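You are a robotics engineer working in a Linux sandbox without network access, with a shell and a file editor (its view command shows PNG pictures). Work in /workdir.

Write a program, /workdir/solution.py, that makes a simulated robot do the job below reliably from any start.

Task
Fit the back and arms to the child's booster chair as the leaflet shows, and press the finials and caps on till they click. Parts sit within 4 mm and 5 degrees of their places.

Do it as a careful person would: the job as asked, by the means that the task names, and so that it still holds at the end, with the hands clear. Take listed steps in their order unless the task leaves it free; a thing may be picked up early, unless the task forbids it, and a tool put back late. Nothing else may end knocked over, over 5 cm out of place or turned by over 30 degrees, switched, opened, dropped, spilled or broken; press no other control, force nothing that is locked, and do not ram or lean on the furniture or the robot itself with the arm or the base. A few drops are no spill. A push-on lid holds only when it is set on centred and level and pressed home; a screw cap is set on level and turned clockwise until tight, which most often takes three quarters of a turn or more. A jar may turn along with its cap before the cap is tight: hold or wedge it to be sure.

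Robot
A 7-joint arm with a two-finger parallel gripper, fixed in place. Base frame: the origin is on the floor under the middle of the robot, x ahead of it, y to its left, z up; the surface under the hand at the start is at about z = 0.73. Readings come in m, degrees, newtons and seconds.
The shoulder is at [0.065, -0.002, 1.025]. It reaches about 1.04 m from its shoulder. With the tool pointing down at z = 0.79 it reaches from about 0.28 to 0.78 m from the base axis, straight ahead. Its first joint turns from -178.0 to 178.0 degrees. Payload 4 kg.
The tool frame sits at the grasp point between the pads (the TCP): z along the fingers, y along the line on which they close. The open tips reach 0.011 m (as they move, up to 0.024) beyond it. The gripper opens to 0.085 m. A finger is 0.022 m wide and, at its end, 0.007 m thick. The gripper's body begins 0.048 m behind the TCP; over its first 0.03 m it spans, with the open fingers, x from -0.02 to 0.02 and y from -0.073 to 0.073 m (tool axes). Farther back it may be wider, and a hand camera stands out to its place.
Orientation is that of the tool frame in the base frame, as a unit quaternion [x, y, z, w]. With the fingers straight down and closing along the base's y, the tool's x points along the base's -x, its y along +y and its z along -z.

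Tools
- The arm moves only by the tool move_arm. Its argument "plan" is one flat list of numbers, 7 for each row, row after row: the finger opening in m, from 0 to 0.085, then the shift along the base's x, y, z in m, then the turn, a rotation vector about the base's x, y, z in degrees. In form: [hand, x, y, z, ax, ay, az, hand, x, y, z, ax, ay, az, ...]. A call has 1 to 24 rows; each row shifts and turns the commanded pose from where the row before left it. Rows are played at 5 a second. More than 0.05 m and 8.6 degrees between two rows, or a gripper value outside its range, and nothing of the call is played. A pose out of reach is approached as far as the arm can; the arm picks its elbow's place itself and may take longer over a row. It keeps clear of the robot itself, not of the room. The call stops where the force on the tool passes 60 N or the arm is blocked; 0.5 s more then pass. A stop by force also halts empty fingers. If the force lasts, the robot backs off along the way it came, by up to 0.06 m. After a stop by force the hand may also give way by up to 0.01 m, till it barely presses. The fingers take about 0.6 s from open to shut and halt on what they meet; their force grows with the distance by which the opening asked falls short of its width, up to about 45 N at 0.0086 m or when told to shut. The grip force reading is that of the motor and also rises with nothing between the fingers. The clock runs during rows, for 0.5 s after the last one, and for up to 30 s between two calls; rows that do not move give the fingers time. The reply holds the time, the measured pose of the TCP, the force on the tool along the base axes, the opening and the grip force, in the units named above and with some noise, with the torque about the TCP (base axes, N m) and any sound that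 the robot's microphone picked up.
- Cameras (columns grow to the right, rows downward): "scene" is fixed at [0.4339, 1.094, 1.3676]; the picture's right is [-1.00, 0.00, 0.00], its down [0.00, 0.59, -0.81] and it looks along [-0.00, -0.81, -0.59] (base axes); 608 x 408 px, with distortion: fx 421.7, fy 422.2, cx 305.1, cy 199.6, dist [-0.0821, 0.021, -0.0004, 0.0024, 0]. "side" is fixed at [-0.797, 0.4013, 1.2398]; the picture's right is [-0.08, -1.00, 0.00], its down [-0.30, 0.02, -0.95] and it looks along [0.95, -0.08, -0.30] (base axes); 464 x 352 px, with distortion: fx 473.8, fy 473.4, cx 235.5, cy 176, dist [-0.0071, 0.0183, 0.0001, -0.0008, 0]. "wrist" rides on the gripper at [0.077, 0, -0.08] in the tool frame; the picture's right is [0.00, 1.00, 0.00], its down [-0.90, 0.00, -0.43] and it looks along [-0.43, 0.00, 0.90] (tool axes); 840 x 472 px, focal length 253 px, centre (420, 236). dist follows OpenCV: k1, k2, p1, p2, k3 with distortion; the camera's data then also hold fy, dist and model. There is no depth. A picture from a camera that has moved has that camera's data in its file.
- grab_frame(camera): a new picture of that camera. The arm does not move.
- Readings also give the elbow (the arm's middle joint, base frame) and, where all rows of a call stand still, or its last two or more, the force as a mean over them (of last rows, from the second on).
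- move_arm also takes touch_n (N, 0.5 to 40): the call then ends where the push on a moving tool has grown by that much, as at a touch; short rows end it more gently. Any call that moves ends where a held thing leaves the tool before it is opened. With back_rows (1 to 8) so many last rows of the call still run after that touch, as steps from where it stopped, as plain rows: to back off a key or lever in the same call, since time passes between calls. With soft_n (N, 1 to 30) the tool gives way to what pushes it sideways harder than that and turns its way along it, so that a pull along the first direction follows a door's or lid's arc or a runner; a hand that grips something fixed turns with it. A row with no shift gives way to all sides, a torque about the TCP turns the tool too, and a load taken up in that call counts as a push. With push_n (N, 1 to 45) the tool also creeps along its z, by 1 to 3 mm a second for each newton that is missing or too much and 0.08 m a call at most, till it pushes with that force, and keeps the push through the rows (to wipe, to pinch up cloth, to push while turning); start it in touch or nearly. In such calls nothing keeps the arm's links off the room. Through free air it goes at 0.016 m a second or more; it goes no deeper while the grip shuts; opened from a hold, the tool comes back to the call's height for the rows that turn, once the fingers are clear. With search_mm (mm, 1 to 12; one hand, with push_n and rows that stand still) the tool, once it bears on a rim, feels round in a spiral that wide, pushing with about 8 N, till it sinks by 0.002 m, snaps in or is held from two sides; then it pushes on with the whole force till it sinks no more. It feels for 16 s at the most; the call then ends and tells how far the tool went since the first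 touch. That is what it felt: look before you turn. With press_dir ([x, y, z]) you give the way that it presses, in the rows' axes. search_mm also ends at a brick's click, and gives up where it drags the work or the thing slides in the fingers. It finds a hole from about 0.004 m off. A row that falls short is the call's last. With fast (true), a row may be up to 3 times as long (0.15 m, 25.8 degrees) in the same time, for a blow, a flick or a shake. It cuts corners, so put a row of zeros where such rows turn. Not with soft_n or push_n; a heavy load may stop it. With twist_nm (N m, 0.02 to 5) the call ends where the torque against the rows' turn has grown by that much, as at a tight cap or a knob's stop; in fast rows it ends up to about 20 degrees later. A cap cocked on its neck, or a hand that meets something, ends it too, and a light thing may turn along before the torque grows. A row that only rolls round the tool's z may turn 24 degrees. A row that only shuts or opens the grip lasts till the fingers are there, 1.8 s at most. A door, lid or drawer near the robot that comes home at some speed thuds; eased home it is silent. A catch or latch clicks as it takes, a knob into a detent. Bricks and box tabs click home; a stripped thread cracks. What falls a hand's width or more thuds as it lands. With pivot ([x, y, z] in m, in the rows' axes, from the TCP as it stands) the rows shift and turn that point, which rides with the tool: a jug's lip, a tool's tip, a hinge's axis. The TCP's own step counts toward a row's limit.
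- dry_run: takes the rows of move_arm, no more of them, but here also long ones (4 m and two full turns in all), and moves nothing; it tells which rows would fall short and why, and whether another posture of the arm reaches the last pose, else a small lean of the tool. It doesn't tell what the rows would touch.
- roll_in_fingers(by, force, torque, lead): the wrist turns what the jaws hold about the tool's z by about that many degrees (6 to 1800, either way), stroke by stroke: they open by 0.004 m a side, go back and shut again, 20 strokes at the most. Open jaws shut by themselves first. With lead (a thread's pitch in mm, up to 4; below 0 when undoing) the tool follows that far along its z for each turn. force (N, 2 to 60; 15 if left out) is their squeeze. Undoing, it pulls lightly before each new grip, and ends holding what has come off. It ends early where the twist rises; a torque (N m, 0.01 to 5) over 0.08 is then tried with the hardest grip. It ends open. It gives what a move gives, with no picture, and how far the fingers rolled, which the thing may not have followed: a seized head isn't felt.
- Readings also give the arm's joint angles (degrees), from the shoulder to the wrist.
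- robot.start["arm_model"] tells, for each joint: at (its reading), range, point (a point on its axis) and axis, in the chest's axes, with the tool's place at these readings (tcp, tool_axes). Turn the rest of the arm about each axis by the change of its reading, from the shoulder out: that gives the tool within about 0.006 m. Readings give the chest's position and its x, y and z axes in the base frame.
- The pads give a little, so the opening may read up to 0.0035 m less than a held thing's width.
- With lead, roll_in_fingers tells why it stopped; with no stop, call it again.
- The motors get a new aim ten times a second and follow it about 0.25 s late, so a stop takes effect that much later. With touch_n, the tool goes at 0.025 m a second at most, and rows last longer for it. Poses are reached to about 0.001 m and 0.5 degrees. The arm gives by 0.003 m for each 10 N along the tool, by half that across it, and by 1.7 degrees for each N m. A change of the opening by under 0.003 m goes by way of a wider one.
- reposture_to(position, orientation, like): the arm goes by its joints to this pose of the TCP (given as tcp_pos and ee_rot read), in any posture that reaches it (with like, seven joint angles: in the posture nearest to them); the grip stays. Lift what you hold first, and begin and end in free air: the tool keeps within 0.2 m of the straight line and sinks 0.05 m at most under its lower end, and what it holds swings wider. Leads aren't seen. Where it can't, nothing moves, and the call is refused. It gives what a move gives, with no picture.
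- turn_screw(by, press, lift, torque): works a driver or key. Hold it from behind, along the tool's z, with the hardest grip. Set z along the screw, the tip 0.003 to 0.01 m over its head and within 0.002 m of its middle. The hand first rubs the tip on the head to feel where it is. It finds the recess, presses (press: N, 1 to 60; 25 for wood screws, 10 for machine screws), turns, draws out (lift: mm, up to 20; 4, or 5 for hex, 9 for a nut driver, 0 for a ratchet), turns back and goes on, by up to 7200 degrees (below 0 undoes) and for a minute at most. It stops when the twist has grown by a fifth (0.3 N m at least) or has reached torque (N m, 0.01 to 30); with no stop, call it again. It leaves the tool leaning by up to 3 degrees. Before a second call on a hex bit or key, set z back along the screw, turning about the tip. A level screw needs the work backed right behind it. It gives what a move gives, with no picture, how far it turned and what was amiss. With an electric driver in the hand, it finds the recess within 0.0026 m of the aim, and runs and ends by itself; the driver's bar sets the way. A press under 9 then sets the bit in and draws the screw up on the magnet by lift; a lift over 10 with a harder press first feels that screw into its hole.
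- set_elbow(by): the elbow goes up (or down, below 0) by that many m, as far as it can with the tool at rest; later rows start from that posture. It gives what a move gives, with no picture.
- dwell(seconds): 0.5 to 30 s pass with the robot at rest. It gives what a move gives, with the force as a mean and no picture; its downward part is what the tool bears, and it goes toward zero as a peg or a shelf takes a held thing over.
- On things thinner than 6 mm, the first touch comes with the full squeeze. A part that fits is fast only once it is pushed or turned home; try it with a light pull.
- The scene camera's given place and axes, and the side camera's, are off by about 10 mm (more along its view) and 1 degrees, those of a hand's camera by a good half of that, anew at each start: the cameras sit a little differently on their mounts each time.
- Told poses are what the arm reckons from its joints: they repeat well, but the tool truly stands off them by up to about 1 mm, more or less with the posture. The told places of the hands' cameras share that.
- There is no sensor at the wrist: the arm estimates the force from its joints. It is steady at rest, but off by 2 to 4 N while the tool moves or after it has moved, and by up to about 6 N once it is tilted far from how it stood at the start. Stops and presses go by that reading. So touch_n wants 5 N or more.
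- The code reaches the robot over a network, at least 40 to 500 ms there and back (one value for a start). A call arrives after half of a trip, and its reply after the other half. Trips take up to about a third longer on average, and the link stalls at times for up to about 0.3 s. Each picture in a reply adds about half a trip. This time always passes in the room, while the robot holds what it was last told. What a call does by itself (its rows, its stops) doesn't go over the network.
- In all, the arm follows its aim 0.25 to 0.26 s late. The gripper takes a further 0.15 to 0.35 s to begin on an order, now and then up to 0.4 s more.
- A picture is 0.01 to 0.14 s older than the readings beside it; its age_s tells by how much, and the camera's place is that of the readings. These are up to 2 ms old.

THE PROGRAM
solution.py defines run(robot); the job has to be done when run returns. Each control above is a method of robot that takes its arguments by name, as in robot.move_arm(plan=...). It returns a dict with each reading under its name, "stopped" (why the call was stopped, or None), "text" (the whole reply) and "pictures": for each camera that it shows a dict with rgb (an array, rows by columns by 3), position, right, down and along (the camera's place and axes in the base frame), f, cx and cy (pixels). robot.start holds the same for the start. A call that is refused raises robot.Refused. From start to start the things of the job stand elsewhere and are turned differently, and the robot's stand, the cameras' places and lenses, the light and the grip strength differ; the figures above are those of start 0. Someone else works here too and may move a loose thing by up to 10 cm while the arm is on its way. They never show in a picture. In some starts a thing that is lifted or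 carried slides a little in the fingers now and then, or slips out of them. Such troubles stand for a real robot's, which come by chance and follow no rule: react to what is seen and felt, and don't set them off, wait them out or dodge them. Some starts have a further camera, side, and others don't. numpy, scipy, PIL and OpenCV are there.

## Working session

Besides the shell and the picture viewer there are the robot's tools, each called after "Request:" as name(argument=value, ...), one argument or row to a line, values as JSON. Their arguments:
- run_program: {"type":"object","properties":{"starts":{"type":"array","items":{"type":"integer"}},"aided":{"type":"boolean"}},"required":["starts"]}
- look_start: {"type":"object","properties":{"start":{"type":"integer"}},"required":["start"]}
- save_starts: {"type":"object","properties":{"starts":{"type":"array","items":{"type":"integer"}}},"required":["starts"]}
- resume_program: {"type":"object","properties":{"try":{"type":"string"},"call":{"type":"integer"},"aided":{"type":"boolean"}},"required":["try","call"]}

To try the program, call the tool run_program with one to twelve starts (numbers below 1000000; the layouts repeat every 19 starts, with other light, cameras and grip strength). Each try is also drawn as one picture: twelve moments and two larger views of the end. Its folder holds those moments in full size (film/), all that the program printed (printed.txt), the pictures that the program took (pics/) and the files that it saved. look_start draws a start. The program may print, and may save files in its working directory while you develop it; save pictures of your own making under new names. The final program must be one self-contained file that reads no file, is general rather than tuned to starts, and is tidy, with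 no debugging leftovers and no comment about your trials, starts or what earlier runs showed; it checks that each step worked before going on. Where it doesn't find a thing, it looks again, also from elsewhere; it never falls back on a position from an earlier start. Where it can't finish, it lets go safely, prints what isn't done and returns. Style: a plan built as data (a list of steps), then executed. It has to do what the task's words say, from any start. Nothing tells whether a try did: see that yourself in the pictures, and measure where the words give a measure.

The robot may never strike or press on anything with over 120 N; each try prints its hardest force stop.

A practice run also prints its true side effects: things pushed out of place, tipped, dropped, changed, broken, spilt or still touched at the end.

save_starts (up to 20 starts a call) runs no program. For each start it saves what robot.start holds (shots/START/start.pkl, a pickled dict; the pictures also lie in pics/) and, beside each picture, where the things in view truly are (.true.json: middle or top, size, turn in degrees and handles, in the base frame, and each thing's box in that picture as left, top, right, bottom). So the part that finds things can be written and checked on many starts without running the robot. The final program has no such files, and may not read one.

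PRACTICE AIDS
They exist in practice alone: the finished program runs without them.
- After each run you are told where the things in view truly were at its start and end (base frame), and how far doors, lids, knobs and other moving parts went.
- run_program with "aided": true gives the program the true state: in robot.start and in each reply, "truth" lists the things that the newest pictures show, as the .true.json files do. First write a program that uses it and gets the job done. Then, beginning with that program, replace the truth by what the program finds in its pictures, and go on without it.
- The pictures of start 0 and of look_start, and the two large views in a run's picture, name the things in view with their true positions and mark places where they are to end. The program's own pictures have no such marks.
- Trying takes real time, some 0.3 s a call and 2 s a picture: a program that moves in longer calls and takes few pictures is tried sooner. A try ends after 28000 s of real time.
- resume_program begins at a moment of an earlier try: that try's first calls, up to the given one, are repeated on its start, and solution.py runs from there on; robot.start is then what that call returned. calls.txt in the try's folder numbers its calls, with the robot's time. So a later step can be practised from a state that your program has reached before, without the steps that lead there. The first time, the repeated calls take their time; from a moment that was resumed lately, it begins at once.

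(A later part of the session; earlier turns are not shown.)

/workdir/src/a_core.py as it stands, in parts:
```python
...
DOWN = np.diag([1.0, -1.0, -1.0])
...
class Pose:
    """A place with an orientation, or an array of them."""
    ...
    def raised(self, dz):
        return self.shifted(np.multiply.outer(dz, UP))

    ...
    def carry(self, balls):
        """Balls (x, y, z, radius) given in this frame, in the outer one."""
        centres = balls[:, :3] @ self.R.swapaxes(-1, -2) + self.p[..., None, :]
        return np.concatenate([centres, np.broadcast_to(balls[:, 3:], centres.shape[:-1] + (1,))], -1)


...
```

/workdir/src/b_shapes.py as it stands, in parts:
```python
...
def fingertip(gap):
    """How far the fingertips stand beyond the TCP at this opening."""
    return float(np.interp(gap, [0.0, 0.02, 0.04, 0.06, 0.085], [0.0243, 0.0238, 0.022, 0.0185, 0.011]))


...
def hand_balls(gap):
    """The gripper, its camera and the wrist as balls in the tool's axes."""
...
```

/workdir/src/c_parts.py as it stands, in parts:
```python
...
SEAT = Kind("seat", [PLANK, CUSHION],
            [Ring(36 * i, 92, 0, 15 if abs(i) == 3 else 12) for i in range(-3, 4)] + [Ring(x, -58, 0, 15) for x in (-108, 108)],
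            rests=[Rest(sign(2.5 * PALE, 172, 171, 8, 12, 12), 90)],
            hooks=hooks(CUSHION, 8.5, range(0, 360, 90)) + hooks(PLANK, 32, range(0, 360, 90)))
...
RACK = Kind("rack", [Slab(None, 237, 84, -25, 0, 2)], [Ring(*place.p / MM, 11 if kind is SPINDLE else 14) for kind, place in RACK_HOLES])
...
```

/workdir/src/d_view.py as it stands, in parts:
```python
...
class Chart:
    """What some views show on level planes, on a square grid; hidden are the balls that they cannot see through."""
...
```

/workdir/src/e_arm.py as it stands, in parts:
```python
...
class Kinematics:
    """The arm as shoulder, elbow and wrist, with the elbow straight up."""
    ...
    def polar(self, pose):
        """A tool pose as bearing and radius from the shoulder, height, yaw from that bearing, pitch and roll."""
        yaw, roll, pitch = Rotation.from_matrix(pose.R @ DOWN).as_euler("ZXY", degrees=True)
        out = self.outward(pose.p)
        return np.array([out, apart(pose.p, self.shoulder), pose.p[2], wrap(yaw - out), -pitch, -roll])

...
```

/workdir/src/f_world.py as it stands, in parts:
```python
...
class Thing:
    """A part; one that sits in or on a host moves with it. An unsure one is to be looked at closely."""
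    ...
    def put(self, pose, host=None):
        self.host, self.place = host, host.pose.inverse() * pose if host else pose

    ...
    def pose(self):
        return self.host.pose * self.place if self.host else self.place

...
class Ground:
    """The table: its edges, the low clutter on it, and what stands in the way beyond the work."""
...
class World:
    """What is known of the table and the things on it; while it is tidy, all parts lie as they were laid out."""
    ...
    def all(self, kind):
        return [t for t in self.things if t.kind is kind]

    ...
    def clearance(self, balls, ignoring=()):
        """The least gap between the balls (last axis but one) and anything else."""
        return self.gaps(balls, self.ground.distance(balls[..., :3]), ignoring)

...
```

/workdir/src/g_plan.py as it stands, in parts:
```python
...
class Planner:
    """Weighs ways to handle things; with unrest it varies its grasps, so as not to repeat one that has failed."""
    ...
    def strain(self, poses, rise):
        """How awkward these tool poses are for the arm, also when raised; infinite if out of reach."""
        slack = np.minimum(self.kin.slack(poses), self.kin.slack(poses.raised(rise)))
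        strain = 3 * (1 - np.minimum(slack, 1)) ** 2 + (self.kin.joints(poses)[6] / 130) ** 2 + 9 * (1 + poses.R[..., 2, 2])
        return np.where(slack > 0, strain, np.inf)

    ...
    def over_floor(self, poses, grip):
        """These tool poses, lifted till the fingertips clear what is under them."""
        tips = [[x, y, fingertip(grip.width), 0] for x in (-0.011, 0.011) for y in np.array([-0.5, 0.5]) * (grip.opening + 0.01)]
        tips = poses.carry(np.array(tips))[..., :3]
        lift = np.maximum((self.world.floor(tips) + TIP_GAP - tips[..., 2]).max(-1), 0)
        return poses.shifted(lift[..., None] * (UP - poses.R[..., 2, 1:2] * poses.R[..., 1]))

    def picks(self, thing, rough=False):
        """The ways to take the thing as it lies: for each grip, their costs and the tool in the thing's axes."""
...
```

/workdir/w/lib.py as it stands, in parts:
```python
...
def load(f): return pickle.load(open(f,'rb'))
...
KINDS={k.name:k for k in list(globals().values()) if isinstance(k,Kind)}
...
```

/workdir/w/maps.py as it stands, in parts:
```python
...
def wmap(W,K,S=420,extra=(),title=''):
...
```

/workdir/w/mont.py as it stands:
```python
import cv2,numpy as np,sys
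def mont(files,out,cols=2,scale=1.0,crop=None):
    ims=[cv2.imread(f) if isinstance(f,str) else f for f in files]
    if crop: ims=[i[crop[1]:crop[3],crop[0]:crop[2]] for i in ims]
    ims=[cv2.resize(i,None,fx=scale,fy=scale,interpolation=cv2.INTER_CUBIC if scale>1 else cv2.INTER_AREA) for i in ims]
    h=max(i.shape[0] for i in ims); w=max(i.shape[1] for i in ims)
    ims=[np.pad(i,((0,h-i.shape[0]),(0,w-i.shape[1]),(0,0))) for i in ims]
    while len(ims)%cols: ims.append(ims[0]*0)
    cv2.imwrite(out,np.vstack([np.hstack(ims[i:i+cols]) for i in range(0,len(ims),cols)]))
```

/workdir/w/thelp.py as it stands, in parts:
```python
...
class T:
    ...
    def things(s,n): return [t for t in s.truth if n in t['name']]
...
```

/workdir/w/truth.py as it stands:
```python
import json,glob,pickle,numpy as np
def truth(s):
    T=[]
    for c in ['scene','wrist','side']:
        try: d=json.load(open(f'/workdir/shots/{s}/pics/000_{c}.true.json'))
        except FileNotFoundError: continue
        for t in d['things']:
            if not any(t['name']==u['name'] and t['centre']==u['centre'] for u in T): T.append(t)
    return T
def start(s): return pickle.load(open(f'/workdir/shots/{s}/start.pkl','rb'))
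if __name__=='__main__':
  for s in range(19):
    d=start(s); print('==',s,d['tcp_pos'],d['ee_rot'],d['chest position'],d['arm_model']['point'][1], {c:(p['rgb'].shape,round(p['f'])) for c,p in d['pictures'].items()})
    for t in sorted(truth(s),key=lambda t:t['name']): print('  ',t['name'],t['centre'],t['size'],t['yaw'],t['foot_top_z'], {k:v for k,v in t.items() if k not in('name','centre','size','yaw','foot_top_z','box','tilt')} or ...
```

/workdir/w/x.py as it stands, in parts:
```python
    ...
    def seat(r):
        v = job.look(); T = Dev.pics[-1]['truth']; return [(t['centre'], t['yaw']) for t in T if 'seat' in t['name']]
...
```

```bash
cd /workdir; cat src/b_shapes.py src/c_parts.py
```

```text
# --------------------------------------------------------------------------- shapes

# What sets a surface off from the table's wood, as weights of red, green and blue.
PALE, RED, LIGHT = np.array([-1.0, 0.0, 1.0]), np.array([1.0, -1.0, 0.0]), np.full(3, 0.5)
DARK, WHITE = -LIGHT, np.array([-0.8, -2.0, 2.8])


def rim_edges(points, outward, eye):
    """Normals of the planes through the eye that touch a level rim at these points."""
    normals = unit(np.cross(np.cross(UP, outward), points - eye))
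    return normals * np.sign((normals * outward).sum(1, keepdims=True))


class Lathe:
    """A turned solid round z, from (height, radius) pairs in mm."""

    def __init__(self, tint, profile):
        self.tint = tint
        self.z, self.r = np.array(profile, float).T * MM
        self.top = self.z[-1] * UP
        heights = np.linspace(self.z[0] + 0.004, self.z[-1] - 0.004, int(np.ptp(self.z) / 0.006) + 1)
        self.balls = np.array([[0, 0, z, self.radius(z + np.linspace(-3, 3, 7) * MM).max()] for z in heights])

    def radius(self, z):
        return np.interp(z, self.z, self.r)

    def distance(self, p):
        side = np.hypot(p[..., 0], p[..., 1]) - self.radius(p[..., 2])
        end = np.maximum(self.z[0] - p[..., 2], p[..., 2] - self.z[-1])
        return np.where((side > 0) & (end > 0), np.hypot(side, end), np.maximum(side, end))

    def edges(self, eye):
        """Points and normals of the outline as seen from the eye."""
        z = np.arange(self.z[0] + 0.0005, self.z[-1], 0.0025)
        r = self.radius(z)
        slope = (self.radius(z + 1e-5) - r) / 1e-5
        cosine = (r + slope * (eye[2] - z)) / max(np.hypot(eye[0], eye[1]), 1e-6)
        z, r, slope, angle = (v[abs(cosine) < 1] for v in (z, r, slope, np.degrees(np.arccos(cosine.clip(-1, 1)))))
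        points, normals = [], []
        for side in (-1, 1):
            out = heading(bearing(eye) + side * angle)
            points.append(out * r[:, None] + np.outer(z, UP))
            normals.append(unit(out - np.outer(slope, UP)))
        out = heading(np.arange(0.0, 360.0, 15.0) + bearing(eye))
        for height, radius in zip(self.z, self.r):
            points.append(out * radius + height * UP)
            normals.append(rim_edges(points[-1], out, eye))
        points, normals = np.vstack(points), np.vstack(normals)
        beside = points + 0.00025 * normals
        along = unit(beside - eye)[:, None] * (0.1 * np.linspace(-1, 1, 61) ** 3)[:, None]
        outer = self.distance(beside[:, None] + along).min(1) > 0.00015
        return points[outer], normals[outer]


class Slab:
    """A board with round corners; sizes in mm. With solid, its sides are tinted like its top."""

    def __init__(self, tint, length, width, low, high, corner, middle=(0, 0), solid=False):
        self.tint, self.solid = tint, solid
        self.half = np.array([length, width, high - low]) * MM / 2
        self.middle, self.top = np.array([*middle, (low + high) / 2]) * MM, np.array([*middle, high]) * MM
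        core, points, outward = self.half[:2] - corner * MM, [], []
        for quarter, signs in enumerate([(1, 1), (-1, 1), (-1, -1), (1, -1)]):
            a, b = np.r_[core * signs, 0], np.r_[core * (-signs[1], signs[0]), 0]
            straight = np.linspace(a, b, int(norm(a - b) / 0.004) + 2)
            points += [a] * 3 + list(straight)
            outward += list(heading(90.0 * quarter + np.r_[22, 45, 68, np.full(len(straight), 90)]))
        self.outward = np.array(outward)
        self.rim = np.array(points) + self.outward * corner * MM + self.middle
        radius = 1.2 * self.half.min()
        counts = np.maximum(np.round(self.half / radius * 1.3), 1).astype(int)
        steps = [np.linspace(-1, 1, n) * max(h - self.half.min(), 0) if h > radius else [0.0]
                 for h, n in zip(self.half, np.maximum(counts, 2))]
        grid = np.stack(np.meshgrid(*steps), -1).reshape(-1, 3) + self.middle
        self.balls = np.column_stack([grid, np.full(len(grid), radius)])

    def distance(self, p):
        out = abs(p - self.middle) - self.half
        return np.linalg.norm(np.maximum(out, 0), axis=-1) + np.minimum(out.max(-1), 0)

    def edges(self, eye):
        facing = ((eye - self.rim) * self.outward).sum(1) > 0
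        above = np.sign(eye[2] - self.middle[2])
        points = self.rim + np.outer(np.where(facing & self.solid, -above, above), UP) * self.half[2]
        return points, rim_edges(points, self.outward, eye)


class Ring:
    """A level edge such as a hole's mouth, on a face that looks up (1) or down (-1); sizes in mm.

    Only the part within span degrees of the eye's side counts."""

    def __init__(self, x, y, z, diameter, tint=DARK, span=180, face=1):
        self.middle, self.radius = np.array([x, y, z]) * MM, diameter * MM / 2
        self.tint, self.span, self.face = tint, span, face

    def edges(self, eye):
        in_sight = self.face * unit(eye - self.middle)[2] > 0.1
        out = heading(np.linspace(-1, 1, 49)[1:48 * int(in_sight):2] * self.span + bearing(eye - self.middle))
        points = self.middle + self.radius * out
        return points, rim_edges(points, out, eye)


class Foot:
    """The near side of a peg's lower end, which stands out against a dark hole."""
    tint = LIGHT

    def __init__(self, shape):
        self.shape = shape

    def edges(self, eye):
        points, normals = self.shape.edges(eye)
        keep = (points[:, 2] < 0.035) & (normals @ heading(bearing(eye)) > 0.55)
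        return points[keep], normals[keep]


class Outline:
    """The edges of some shapes together, each point with its tint."""

    def __init__(self, *pieces):
        self.pieces = [piece for piece in pieces if piece.tint is not None]

    def edges(self, eye):
        found = [(*piece.edges(eye), piece.tint) for piece in self.pieces]
        return (np.vstack([f[0] for f in found]), np.vstack([f[1] for f in found]),
                np.vstack([np.tile(f[2], (len(f[0]), 1)) for f in found]))


def sign(tint, length, width, z, inset, outset, middle=(0, 0), count=32):
    """What to search for: (inner point, outer point, tint) round an outline; sizes in mm."""
    slab = Slab(tint, length, width, z, z + 1, min(length, width) / 2 if length == width else 2, middle)
    way = np.r_[0, np.cumsum(np.linalg.norm(np.diff(slab.rim, axis=0), axis=1))]
    return [(slab.rim[i] - inset * MM * slab.outward[i], slab.rim[i] + outset * MM * slab.outward[i], tint)
            for i in np.searchsorted(way, (np.arange(count) + 0.5) / count * way[-1])]


class Rest(namedtuple("Rest", "signs period pose", defaults=[Pose()])):
    """A way to lie on a level surface, and the signs by which it is found; they look alike after a turn by period."""

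    def ways(self, found):
        """The poses that a thing may have whose signs show at found."""
        return [found.nudged([0, 0, 0, 0, 0, yaw]) * self.pose for yaw in range(0, 360, self.period or 360)]


class Kind(Outline):
    """A part in its own axes: its shape, how it may lie and how it is handled.

    marks show on it where it lies and rims in the hand; spins leave it alike; stages are the heights
    over its place at which it is lined up on its way down, slides how far it is seen to slide in the fingers (mm)."""

    def __init__(self, name, solids, marks=(), rims=(), rests=(), grips=(), hooks=(), spins=range(0, 360, 15),
                 stages=(), slides=()):
        super().__init__(*solids, *marks)
        self.name, self.solids, self.rests, self.grips, self.hooks = name, solids, rests, grips, hooks
        self.balls, self.round, self.in_hand = solids[0].balls, isinstance(solids[0], Lathe), Outline(*solids, *rims)
        self.middle, self.slides = self.balls[:, :3].mean(0), np.array(slides) * MM
        self.spins, self.stages = Pose.flat(np.zeros((len(spins), 3)), spins), np.array(stages) * MM

    def distance(self, points):
        return np.min([solid.distance(points) for solid in self.solids], axis=0)


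CAMERA, CAMERA_AXES = np.array([0.077, 0.0, -0.08]), np.array([[0, 1, 0], [-0.9, 0, -0.43], [-0.43, 0, 0.9]]).T


def fingertip(gap):
    """How far the fingertips stand beyond the TCP at this opening."""
    return float(np.interp(gap, [0.0, 0.02, 0.04, 0.06, 0.085], [0.0243, 0.0238, 0.022, 0.0185, 0.011]))


class Grip:
    """Ways to take a part where it is this wide, as the tool in the part's axes; sizes in mm.

    The pads meet it at this height and at one of the places along it, bite short of the fingertips,
    or higher where they would reach under the height named by above.
    After a rolled grasp it turns flat to the pads, which gives the hold.
    A rough grip only serves to move it elsewhere on the table; risk adds to a grip's cost."""

    def __init__(self, width, height, bite, pitches, places=(0,), yaws=(0,), rolls=(0,), rough=False, above=-99, risk=0):
        self.width, self.opening, self.rough = width * MM, (width + 15) * MM, rough
        x, yaw, pitch, roll = (v.ravel() for v in np.meshgrid(places, yaws, pitches, rolls))
        z = np.maximum(height, above + abs(heading(pitch)) @ [bite, 11, 0])
        self.depth, points = fingertip(self.width) - bite * MM, np.column_stack([x, 0 * x, z]) * MM
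        self.grasps, self.holds = (Pose(points - self.depth * R[..., 2], R) for R in (hand(yaw, pitch, roll), hand(yaw, pitch)))
        self.costs = (x / 50) ** 2 + rough + risk


HOOK_OPENING = 0.07


def hooks(slab, depth, yaws):
    """Tool poses with both fingertips behind a side of the slab, depth (mm) below its top."""
    poses = []
    for yaw in yaws:
        for pitch in range(0, 45, 4):
            out = abs(heading(yaw)) @ slab.half + 0.008 + depth * MM * np.tan(np.radians(pitch))
            corner, R = slab.middle + out * heading(yaw) + (slab.half[2] - depth * MM) * UP, hand(yaw, pitch)
            poses.append(Pose(corner - R @ [-0.011, 0, fingertip(HOOK_OPENING)], R))
    return poses


def hand_balls(gap):
    """The gripper, its camera and the wrist as balls in the tool's axes."""
    tip, inner, shut = fingertip(gap), gap / 2, 1 - gap / 0.085
    balls = [rod((0, -0.016, -0.07), (0, 0.016, -0.07), 0.022), rod((0, 0, -0.108), (0, 0, -0.14), 0.041),
             rod((0, 0, -0.17), (0, 0, -0.31), 0.047), rod((0.056, -0.032, -0.15), (0.056, 0.032, -0.15), 0.02),
             [[-0.04, 0, -0.097, 0.027], [0.055, 0, -0.112, 0.012], [0.083, 0, -0.092, 0.023]]]
    for side in (-1, 1):
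        knuckle = (0, side * (0.06 - 0.007 * shut), -0.088 + 0.024 * shut)
        balls += [rod((0, side * (inner + 0.021), tip - 0.049), knuckle, 0.012), rod(knuckle, (0, side * 0.03, -0.085), 0.012)]
        for x in (-1, 1):
            balls += [rod((x * 0.007, side * (inner + 0.004), tip - 0.004), (x * 0.007, side * (inner + 0.004), tip - 0.02), 0.0042),
                      rod((x * 0.005, side * (inner + 0.008), tip - 0.026), (x * 0.005, side * (inner + 0.008), tip - 0.034), 0.008),
                      rod((x * 0.01, side * (inner + 0.011), tip - 0.043), (x * 0.01, side * 0.013, -0.075), 0.0095)]
    return np.vstack(balls)


# --------------------------------------------------------------------------- the kit

TABLE, RACK_TOP, SEAT_TOP, CUSHION_TOP = 0.73, 0.755, 0.776, 0.788
POST_FOOT = [(-20, 4.5), (-18, 6), (0, 6), (0.01, 9.6), (4, 10.4), (9, 10.9), (14, 8.2), (22, 10.8), (31, 11.4),
             (38, 11.3), (52, 9.7), (63, 8.3), (68, 10.5), (74.99, 11.9)]
LEANS, ACROSS = (0, 10, -10, 20, -20, 30), (90, -90, 70, -70)


def lying(shape, pitch):
    """A turned part on its side (90) or upside down (180) with its middle over the origin."""
    middle = (shape.z[0] + shape.z[-1]) / 2 * UP
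    return Pose(shape.r.max() * UP if pitch < 180 else middle, turn([0, -pitch, 0])) * Pose(-middle)


def peg(name, profile, grip, waists, rims=(), above=0, slides=(9, 15)):
    shape = Lathe(WHITE, profile)
    width = 2 * shape.r.max() / MM
    signs = sign(1.2 * PALE + 2 * LIGHT, np.ptp(shape.z) / MM, width, width / 2, width / 2 - 1, 6, count=28)
    return Kind(name, [shape], rims=rims, rests=[Rest(signs, 180, lying(shape, 90))], stages=(42, 29), slides=slides,
                grips=[Grip(*grip, LEANS + (-30, -45, -60), above=above)] + [Grip(*waist, 8, ACROSS, rough=True) for waist in waists])


def knob(name, shape, grip, tint):
    signs = sign(tint, grip[0], grip[0], grip[1], 7, 10, count=8)
    return Kind(name, [shape], [Ring(0, 0, 0, 10.5, face=-1)], stages=(28, 16), slides=(5,),
                rests=[Rest(signs, 0), Rest(signs, 45, lying(shape, 90)), Rest(signs, 0, lying(shape, 180))],
                grips=[Grip(*grip, LEANS + (-30, -45)), Grip(*grip, LEANS[:3], (-7, 7), rough=True),
                       Grip(*grip, (-60, -90, 90, -120, -150, 150), rough=True)])


BACK_POST = peg("back post", POST_FOOT + [(75, 7.6), (151, 7.6), (151.01, 5), (192.5, 5), (197, 2.6)],
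                (15, 140, 10), [(15, 95), (22.6, 35), (15, 130)], [Ring(0, 0, 75, 23.8, DARK, 75), Ring(0, 0, 75, 15.2, LIGHT, 75)])
ARM_POST = peg("arm post", POST_FOOT + [(75, 5), (95.6, 5), (99.6, 2.7)], (10, 87, 8), [(22.6, 35), (12, -10)], above=78)
SPINDLE = peg("spindle", [(-20, 3), (-18, 4), (0, 4.1), (18, 5.9), (30, 6.8), (55, 7.1), (70, 6.8), (110, 5.3), (145, 4.1),
                          (152, 4), (162.7, 1.8)], (9.2, 136, 10), [(14, 58), (12, 20), (11, 105)], slides=())
SPINDLE_TAPER = 0.08
FINIAL = knob("finial", Lathe(RED, [(0, 7.6), (2, 9.6), (5, 10.6), (10, 11.1), (14, 10.7), (17, 9.6), (19.5, 7.3), (21, 3.5)]),
              (22, 10, 7), 2.5 * RED)
CAP = knob("cap", Lathe(DARK, [(0, 10.4), (12, 10.5), (15, 9), (16.5, 4)]), (21, 9, 6), 1.8 * DARK)
BOARD = Slab(LIGHT, 195, 29.3, 0, 11.7, 9.4)
ARMREST = Kind("armrest", [BOARD], [Ring(81.7, 0, 12, 15.2), Ring(-68.1, 0, 12, 10.2)],
               rims=[Ring(81.7, 0, 12, 18.5), Ring(-68.1, 0, 12, 14.3)],
               rests=[Rest(sign(3 * LIGHT, 195, 29, 12, 6, 6, count=40), 180)],
               grips=[Grip(30, 6, 4, LEANS, (5, 20, -12, -30, -50)), Grip(30, 6, 4, LEANS, (5, 20, -12), (180,), risk=1),
                      Grip(30, 6, 4, LEANS, (-30, -50), (180,), risk=20),
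                      Grip(30, 6, 4, LEANS + (40,), (50, 75, -75, -40), (0, 180), rough=True)],
               hooks=hooks(BOARD, 10, (90, 270)), spins=(0,), stages=(138, 126, 85, 68, 48, 29, 16))
RAIL = Kind("crest rail", [Slab(RED, 248.5, 19, 1.2, 33.5, 5.7, solid=True)],
            [Ring(x, 0, 34, 9.7) for x in (-108, 108)] + [Ring(36 * i, 0, 1, 9.7, face=-1) for i in range(-3, 4)],
            rests=[Rest(sign(2.5 * RED, 249, 19, 24, 8, 16, count=40), 180),
                   Rest(sign(2.5 * RED, 249, 33, 14, 8, 12, count=40), 180, Pose([0, 0.0173, 0.0095], turn([90, 0, 0]))),
                   Rest(sign(2.5 * RED, 249, 19, 24, 8, 16, count=40), 180, Pose([0, 0, 0.0347], turn([180, 0, 0])))],
            grips=[Grip(20, 22, 10, LEANS, (0, 25, -25, -50), rolls=(0, 14, -14, 22, -22)), Grip(20, 22, 10, LEANS, (-70, -100), rough=True)],
            spins=(0, 180), stages=(62, 50, 34, 16), slides=(6, 12))
PLANK, CUSHION = Slab(LIGHT, 258.4, 228.3, -46, -1, 16), Slab(PALE, 174.3, 168.3, 0, 10, 5, (0, -18.1), solid=True)
SEAT = Kind("seat", [PLANK, CUSHION],
            [Ring(36 * i, 92, 0, 15 if abs(i) == 3 else 12) for i in range(-3, 4)] + [Ring(x, -58, 0, 15) for x in (-108, 108)],
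            rests=[Rest(sign(2.5 * PALE, 172, 171, 8, 12, 12), 90)],
            hooks=hooks(CUSHION, 8.5, range(0, 360, 90)) + hooks(PLANK, 32, range(0, 360, 90)))

# The parts in the leaflet's order, each with its place in the seat's axes.
CHAIR = [(kind, Pose.flat(np.array([x, y, z]) * MM, yaw)) for kind, row, y, z, yaw in [
    (BACK_POST, (-108, 108), 92, 0, 0), (ARM_POST, (-108, 108), -58, 0, 0), (ARMREST, (-108, 108), 9.5, 75, 90),
    (SPINDLE, (0, -36, 36, -72, 72), 92, 0, 0), (RAIL, (0,), 92, 151, 0),
    (FINIAL, (-108, 108), 92, 185, 0), (CAP, (-108, 108), -58, 87, 0)] for x in row]
PEGS, KNOBS = (BACK_POST, ARM_POST, SPINDLE), (FINIAL, CAP)
RACK_HOLES = [(kind, Pose([x * MM, y * MM, 0])) for kind, x, y in [
    (BACK_POST, 100, 24), (BACK_POST, 100, -24), (ARM_POST, -100, 24), (ARM_POST, -100, -24),
    (SPINDLE, 50, 24), (SPINDLE, 0, 24), (SPINDLE, -50, -24), (SPINDLE, 0, -24), (SPINDLE, 50, -24)]]
RACK = Kind("rack", [Slab(None, 237, 84, -25, 0, 2)], [Ring(*place.p / MM, 11 if kind is SPINDLE else 14) for kind, place in RACK_HOLES])


def rack_signs(filled):
    """Pale pegs at the holes that are filled, dark mouths at the others, on a greenish board."""
    signs = sign(-8 * RED, 237, 84, 0, 8, 12, count=12)
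    for (_, place), full in zip(RACK_HOLES, filled):
        if full:
            signs += [s for z in (24, 56) for s in sign(3 * PALE, 10, 10, z, 5, 17, place.p[:2] / MM, 3)]
        else:
            signs += sign(2 * DARK, 10, 10, 0, 5, 9, place.p[:2] / MM, 4)
    return signs
```

```bash
cd /workdir/w; cat stuck.py lib.py ed.py; cat t.py | head -60
```

```text
from fallset import *
from maps import wmap
def worlds(runs):
    FP=load('fallen.pkl')
    for name,i,kind,at,pics,t,D,d in cases(runs):
        if (name,i)==('028_start2',85): c=np.array(t['centre']); R=turn_onto(UP,heading(-40+90.)); pose=None
        if (name,i) not in FP: continue
        W=devworld(D,d); W.things.remove(W.held); pose=Pose(*FP[name,i]); th=Thing(kind,pose)
        if pose.lean<8: continue
        W.things.append(th); W.ground=Ground([devview(D,j,W.mount)[0] for j in range(6)],devworld(D,next(s for s in D['states'] if s['step']>0)).things,W.kin.shoulder)
        W.fitted_before=d['step']-3
        yield name,i,W,th
if __name__=='__main__':
  ims=[]; keep=[]
  for name,i,W,t in worlds(sys.argv[1:]):
    P=Planner(W,W.kin); ims.append(wmap(W,W.kin,S=400,title=f'{name[:3]}_{name[9:]} {i}',extra=[t]))
    f=lambda: [(t.kind.grips.index(g),round(float(c.min()),1)) for g,c,*_ in P.picks(t,True)]
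    a=f(); T=W.things; W.things=[u for u in T if u is t or u.fitted or not u.kind.grips]; b=f(); W.things=T
    print(name,i,t.kind.name,W.kin.polar(Pose(t.middle,DOWN))[:3].round(3),'lean',round(t.pose.lean),'now',a,'no spare',b,flush=True)
    G=W.ground; keep.append((f'{name[:3]}_{name[9:]}_{i}',dict(K=W.kin.__dict__,ground=(G.wall,G.edge,G.clutter,G.chart.corner,G.beyond),things=[(u.kind.name,u.pose.p,u.pose.R,u.host and W.things.index(u.host),u.fitted) for u in W.things])))
  pickle.dump(dict(keep),open('stuck.pkl','wb'))
  while len(ims)%4: ims.append(0*ims[0])
  cv2.imwrite('a.png',np.vstack([np.hstack(ims[k:k+4]) for k in range(0,len(ims),4)]))
import sys,glob,pickle,json,os,time
sys.path.insert(0,'/workdir/w')
from mont import mont
from truth import truth,start
SRC=sorted(glob.glob('/workdir/src/*.py'))
import numpy as np; np.set_printoptions(suppress=True,linewidth=170)
for _f in SRC: exec(compile(open(_f).read(),_f,'exec'))
def mkview(l,mount=np.zeros(6)):
    v=View(l['pic'],mount,Pose(l['p'],l['R']).carry(hand_balls(l['gap']))); v.rgb=l['pic']['rgb']; v.name=l['name']; v.gap=l['gap']; return v
def load(f): return pickle.load(open(f,'rb'))
def survey(s,mount=np.zeros(6)):
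    D=load(sorted(glob.glob(f'/workdir/runs/0[01][08]_start{s}/log.pkl'))[-1])
    return {l['name']:mkview(l,mount) for l in D['log']},D['start']
SV=[12,13,7,8,9,11,14,15,16,2,5,17]
def tr(s,n): return [t for t in truth(s%19) if n in t['name']]
def draw(view,items,k=3,pad=20,box=None,size=None,mask=True):
    """items: (kind,pose)"""
    E=[]
    for kind,pose in items:
        P,n,t=kind.edges(pose.local(view.pose.p)); E.append(view.pixels(pose(P)))
    E=np.vstack(E); H,W=view.rgb.shape[:2]
    if box is None:
        I=E[(E[:,0]>0)&(E[:,0]<W)&(E[:,1]>0)&(E[:,1]<H)]
        if not len(I): I=np.array([[0,0],[W,H]])
        box=(max(int(I[:,0].min()-pad),0),max(int(I[:,1].min()-pad),0),min(int(I[:,0].max()+pad),W),min(int(I[:,1].max()+pad),H))
    if size: k=min(size[0]/(box[2]-box[0]),size[1]/(box[3]-box[1]))
    im=view.rgb[box[1]:box[3],box[0]:box[2],::-1].copy()
    if mask: im[view.free[box[1]:box[3],box[0]:box[2]]<0.5,0]|=64
    im=cv2.resize(im,None,fx=k,fy=k,interpolation=cv2.INTER_CUBIC)
    for p in (E-box[:2]+0.5)*k-0.5:
        if abs(p).max()<1e4: cv2.circle(im,(int(p[0]*16),int(p[1]*16)),14,(0,255,0),-1,cv2.LINE_AA,4)
    return im
def world_of(s):
    d=load('/workdir/w/worlds.pkl')[s]; K=Kinematics.__new__(Kinematics); K.__dict__.update(d['K']); W=World(); kinds={k.name:k for k in globals().values() if isinstance(k,Kind)}
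    for n,p,R,h in d['things']:
        t=Thing(kinds[n],Pose(p,R),W.rack if h else None); W.things.append(t)
        if n=='seat': W.seat=t
        if n=='rack': W.rack=t
    G=W.ground=Ground.__new__(Ground); G.wall,G.edge,G.clutter,c,G.beyond=d['ground']; G.shoulder=K.shoulder; G.chart=Chart([],c+0.7,0.7,0.004)
    return W,K
KINDS={k.name:k for k in list(globals().values()) if isinstance(k,Kind)}
class FakeArm(Arm):
    pose=gap=None
    def __init__(s): pass
def dev(run):
    f=glob.glob(f'/workdir/runs/{run}/dev.pkl'); assert len(f)==1,f
    return load(f[0])
def devworld(D,d):
    W=World(); W.mount=d['mount']; A=FakeArm(); A.pose=Pose(*d['tool']); A.gap=d['gap']; W.arm=A
    W.things=[Thing(KINDS[n],Pose(p,R)) for n,p,R,h,x in d['things']]
    for t,(n,p,R,h,x) in zip(W.things,d['things']): t.host=None if h is None else A if h=='arm' else W.things[h]; t.__dict__.update(x)
    W.seat=next(iter(W.all(SEAT)),None); W.rack=next(iter(W.all(RACK)),None); W.held=next(iter(W.guests(A)),None)
    if D['ground']:
        G=W.ground=Ground.__new__(Ground); G.wall,G.edge,G.clutter,c=D['ground'][:4]; G.shoulder=d['kin']['shoulder']; G.beyond,G.wall=(D['ground'][4],G.wall) if len(D['ground'])>4 else (G.wall,G.wall+.15); G.chart=Chart([],c+0.7,0.7,0.004)
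    W.tidy=False; A.held_by=W.held and W.held.kind.grips[d.get('grip') or 0]
    W.kin=Kinematics.__new__(Kinematics); W.kin.__dict__.update(d['kin'])
    return W
def devview(D,i,mount=None):
    P=D['pics'][i]; pic=dict(P['cam'],rgb=cv2.imdecode(P['png'],1)); W=devworld(D,P['state'])
    if P['tool'][0] is not None: W.arm.pose=Pose(P['tool'][0],Rotation.from_quat(P['tool'][1]).as_matrix())
    v=View(pic,W.mount if mount is None else mount,W.arm.pose.carry(hand_balls(W.arm.gap))) if P['camera']=='wrist' else View(pic)
    v.rgb=pic['rgb']; return v,W
def sub(f,a,b,n=1):
    f='/workdir/'+f; s=open(f).read(); assert s.count(a)>=1,(f,a); open(f,'w').write(s.replace(a,b) if n==0 else s.replace(a,b,n))
def cut(f,a,b,new):
    f='/workdir/'+f; s=open(f).read(); i=s.index(a); j=s.index(b,i) if b else len(s); open(f,'w').write(s[:i]+new+s[j:])
A,B,C,D,E,F,G,H=['src/'+n+'.py' for n in 'a_core b_shapes c_parts d_view e_arm f_world g_plan h_job'.split()]
import glob,re,numpy as np
G={}
for d in sorted(glob.glob('/workdir/runs/0[23]*/dev.txt')):
    L=open(d).read().splitlines(); g0=None
    for i,l in enumerate(L):
        if '== take' in l:
            gs=[]
            for x in L[i+1:]:
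                if '==' in x or '!!' in x: break
                m=re.search(r'gap ([\d.]+)',x)
                if m: gs.append(float(m.group(1)))
            g0=gs[-2:] 
        if '== lower' in l and g0:
            blk=L[i+1:i+6]; h=[x for x in blk if ' held ' in x]; t=[x for x in blk if 'true-held' in x]
            m=re.search(r'gap ([\d.]+)',L[i-1])
            if not h or not m: continue
            kind=re.search(r'held (.*?) sup',h[0]).group(1); z=float(re.search(r'pads \[([^\]]*)\]',h[0]).group(1).split()[2]); tz=float(re.search(r'\[([^\]]*)\] tilt',t[0]).group(1).split()[2]) if t else np.nan
            dg=float(m.group(1))-g0[0]; G.setdefault(kind,[]).append(dg)
            if abs(z)>4.5 or (4.5<abs(tz)<30) or abs(dg)>.25: print(d.split('/')[-2],kind,'seen',z,'true',round(z+tz,1),'gap',g0,m.group(1))
for k,v in G.items(): print(k,len(v),np.percentile(v,[2,10,50,90,98]).round(2))
```

```bash
cd /workdir/w; cat maps.py; cat > sw.py <<'E'
from lib import *
from maps import wmap
S=load('stuck.pkl')
def stuck(key):
    d=S[key]; K=Kinematics.__new__(Kinematics); K.__dict__.update(d['K']); W=World()
    W.things=[Thing(KINDS[n],Pose(p,R)) for n,p,R,h,f in d['things']]
    for t,(n,p,R,h,f) in zip(W.things,d['things']):
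        t.fitted=f
        if h is not None: t.put(Pose(p,R),W.things[h])
    W.seat=W.all(SEAT)[0]; W.rack=W.all(RACK)[0]
    G=W.ground=Ground.__new__(Ground); G.wall,G.edge,G.clutter,c,G.beyond=d['ground']; G.shoulder=K.shoulder; G.chart=Chart([],c+0.7,0.7,0.004)
    return W,K,W.things[-1]
if __name__=='__main__':
    ims=[]
    for key in S:
        W,K,t=stuck(key); P=Planner(W,K); pk=P.picks(t,True); print(key,t.kind.name,round(t.pose.lean),[round(float(c.min()),1) for g,c,*_ in pk])
        if not pk: ims.append(wmap(W,K,S=450,title=key,extra=[t]))
    while len(ims)%3: ims.append(0*ims[0])
    cv2.imwrite('a.png',np.vstack([np.hstack(ims[k:k+3]) for k in range(0,len(ims),3)]))
E
python3 sw.py
```

```text
from lib import *
def wmap(W,K,S=420,extra=(),title=''):
    out=K.outward(W.seat.pose.p); F=Pose.flat(at_height(K.shoulder,0),out)
    g=np.stack(np.meshgrid(np.linspace(.55,-.55,S),np.linspace(1.0,.2,int(S*.8/1.1))),-1)[...,::-1]
    P=F(np.dstack([g,np.full(g.shape[:2],TABLE)]))
    im=np.full(g.shape[:2]+(3,),(150,200,235),np.uint8)
    G=W.ground
    if G:
        im[G.chart.read(G.edge,P)<0]=(230,230,230); im[G.chart.read(G.wall,P)<0]=(120,120,120); im[G.chart.read(G.beyond,P)<0]=(160,160,160); im[G.chart.read(G.clutter,P)<0]=(40,80,120)
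    px=lambda p:(lambda q:(int((.55-q[1])/1.1*S),int((1.0-q[0])/1.1*S)))(F.local(p))
    col={'seat':(110,170,210),'rack':(110,150,140),'crest rail':(40,40,200),'finial':(0,0,255),'cap':(30,30,60),'armrest':(0,200,255)}
    for t in list(W.things)+list(extra):
        z=t.balls[:,2]; Q=P.copy(); m=np.zeros(g.shape[:2],bool)
        for h in np.linspace(z.min(),z.max(),4): Q[...,2]=h; m|=t.distance(Q)<0.001
        im[m]=(0,160,0) if t in extra else col.get(t.kind.name,(255,255,255))
        if t.kind is ARMREST: cv2.circle(im,px(t.pose([.082,0,0])),2,(0,0,0),-1)
        if t.kind is SEAT:
            for i in range(-3,4): cv2.circle(im,px(t.pose([.036*i,.092,0])),2,(0,0,0),-1)
    for r in (.4,.645,.727): cv2.circle(im,px(K.shoulder),int(r/1.1*S),(255,0,0),1)
    cv2.putText(im,title,(4,16),0,.55,(0,0,0),2)
    return im
if __name__=='__main__':
    ims=[wmap(*world_of(s),title=str(s)) for s in SV]
    cv2.imwrite('/workdir/w/o.png',np.vstack([np.hstack(ims[i:i+4]) for i in (0,4,8)]))
028_3_16 back post 90 [7.9, 7.6]
028_4_21 back post 90 [6.1, 2.1]
028_4_41 arm post 90 [5.3, 1.6, 1.6]
029_10_80 spindle 93 []
029_10_96 spindle 12 [6.8]
029_13_69 spindle 92 [1.7]
029_5_36 arm post 93 []
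029_6_33 arm post 90 []
029_7_37 arm post 56 [0.7, 2.2, 8.9]
029_7_65 spindle 92 [4.3]
029_7_87 spindle 92 []
029_9_27 arm post 74 [14.1]
031_147_62 spindle 60 [6.6, 3.1, 2.4]
```

View /workdir/w/a.png

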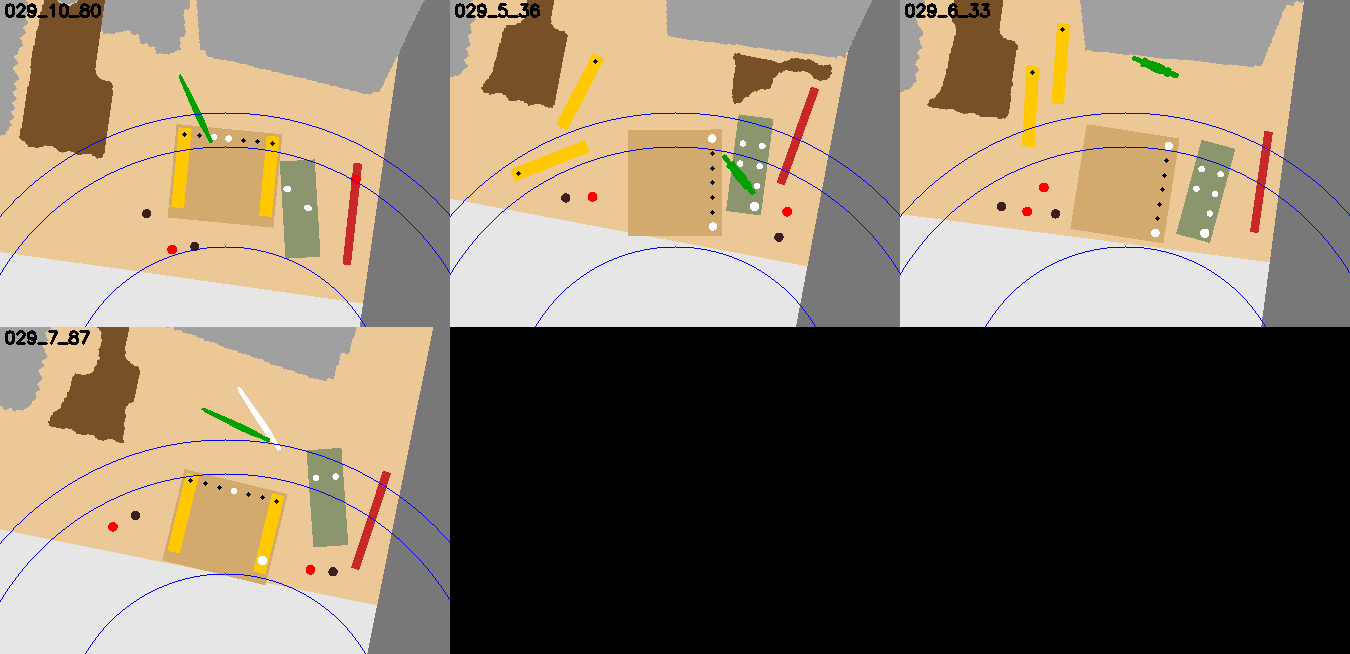

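```bash
cd /workdir/w; cat > t.py <<'E'
from sw import *
for key in ['029_10_80','029_5_36','029_6_33','029_7_87']:
    W,K,t=stuck(key); P=Planner(W,K)
    ends=t.pose(np.array([[0,0,-.02],t.kind.solids[0].top])); print(key,[K.polar(Pose(e,DOWN))[:3].round(3) for e in ends], 'seat',K.polar(Pose(W.seat.pose([0,.092,0]),DOWN))[:2].round(3))
    for grip in t.kind.grips:
        aimed = t.pose * t.kind.spins[None] * grip.grasps[:, None]
        poses, slope = P.over_floor(aimed, grip), abs(aimed.R[..., 2, :])
        bite = slope @ [0.011, -grip.width / 2, fingertip(grip.width) - grip.depth] - (poses.p - aimed.p)[..., 2]
        reach=np.isfinite(P.strain(poses,.05))&(poses.R[...,2,2]<-.5)
        body=hand_balls(grip.opening); body=body[body[:,2]<fingertip(grip.opening)-.01]
        gaps=np.min([W.clearance(poses[reach].raised(dz).carry(body)) for dz in (0,.02,.04,.065)],0) if reach.any() else np.zeros(0)
        o=np.argsort(-bite[reach])[:4]
        print('  w',grip.width,'reach',reach.sum(),[(round(bite[reach][i]*1e3,1),round(slope[reach][i,1],2),round(gaps[i]*1e3,1)) for i in o])
E
python3 t.py
```

```text
029_10_80 [array([55.973,  0.653,  0.744]), array([60.768,  0.824,  0.736])] seat [52.252  0.661]
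  w 0.0092 reach 0 []
  w 0.014 reach 5 [(np.float64(0.9), np.float64(0.33), np.float64(-29.8)), (np.float64(0.9), np.float64(0.33), np.float64(-19.4)), (np.float64(-3.0), np.float64(0.56), np.float64(-27.9)), (np.float64(-4.5), np.float64(0.76), np.float64(-26.1))]
  w 0.012 reach 7 [(np.float64(-21.8), np.float64(0.76), np.float64(-26.2)), (np.float64(-21.8), np.float64(0.76), np.float64(-23.7)), (np.float64(-31.6), np.float64(0.56), np.float64(-27.1)), (np.float64(-31.6), np.float64(0.56), np.float64(-27.1))]
  w 0.011 reach 0 []
029_5_36 [array([35.654,  0.56 ,  0.77 ]), array([44.946,  0.631,  0.764])] seat [46.348  0.561]
  w 0.01 reach 3 [(np.float64(5.5), np.float64(0.71), np.float64(-24.6)), (np.float64(-16.2), np.float64(0.51), np.float64(-6.0)), (np.float64(-17.2), np.float64(0.27), np.float64(-14.2))]
  w 0.022600000000000002 reach 16 [(np.float64(9.5), np.float64(0.01), np.float64(-23.8)), (np.float64(9.5), np.float64(0.01), np.float64(-25.0)), (np.float64(8.5), np.float64(0.01), np.float64(-18.7)), (np.float64(8.5), np.float64(0.01), np.float64(-18.7))]
  w 0.012 reach 18 [(np.float64(11.6), np.float64(0.01), np.float64(-21.1)), (np.float64(11.6), np.float64(0.01), np.float64(-21.1)), (np.float64(8.6), np.float64(0.01), np.float64(-24.0)), (np.float64(8.6), np.float64(0.01), np.float64(-24.0))]
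029_6_33 [array([43.718,  0.824,  0.743]), array([51.49 ,  0.86 ,  0.743])] seat [43.117  0.544]
  w 0.01 reach 0 []
  w 0.022600000000000002 reach 5 [(np.float64(-4.2), np.float64(0.5), np.float64(7.5)), (np.float64(-4.2), np.float64(0.5), np.float64(7.5)), (np.float64(-6.6), np.float64(0.71), np.float64(1.2)), (np.float64(-6.6), np.float64(0.71), np.float64(1.2))]
  w 0.012 reach 8 [(np.float64(1.4), np.float64(0.5), np.float64(7.6)), (np.float64(1.4), np.float64(0.5), np.float64(7.6)), (np.float64(0.7), np.float64(0.5), np.float64(7.8)), (np.float64(0.7), np.float64(0.5), np.float64(7.8))]
029_7_87 [array([3.314, 0.73 , 0.74 ]), array([15.897,  0.802,  0.734])] seat [9.827 0.6  ]
  w 0.0092 reach 0 []
  w 0.014 reach 9 [(np.float64(-0.4), np.float64(0.26), np.float64(9.7)), (np.float64(-0.4), np.float64(0.26), np.float64(9.7)), (np.float64(-3.8), np.float64(0.5), np.float64(6.0)), (np.float64(-3.8), np.float64(0.5), np.float64(6.0))]
  w 0.012 reach 9 [(np.float64(1.6), np.float64(0.26), np.float64(9.5)), (np.float64(1.6), np.float64(0.26), np.float64(9.5)), (np.float64(1.4), np.float64(0.26), np.float64(9.2)), (np.float64(1.4), np.float64(0.26), np.float64(9.2))]
  w 0.011 reach 9 [(np.float64(-1.3), np.float64(0.26), np.float64(9.4)), (np.float64(-1.3), np.float64(0.26), np.float64(9.4)), (np.float64(-3.8), np.float64(0.5), np.float64(5.6)), (np.float64(-3.8), np.float64(0.5), np.float64(5.6))]
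```

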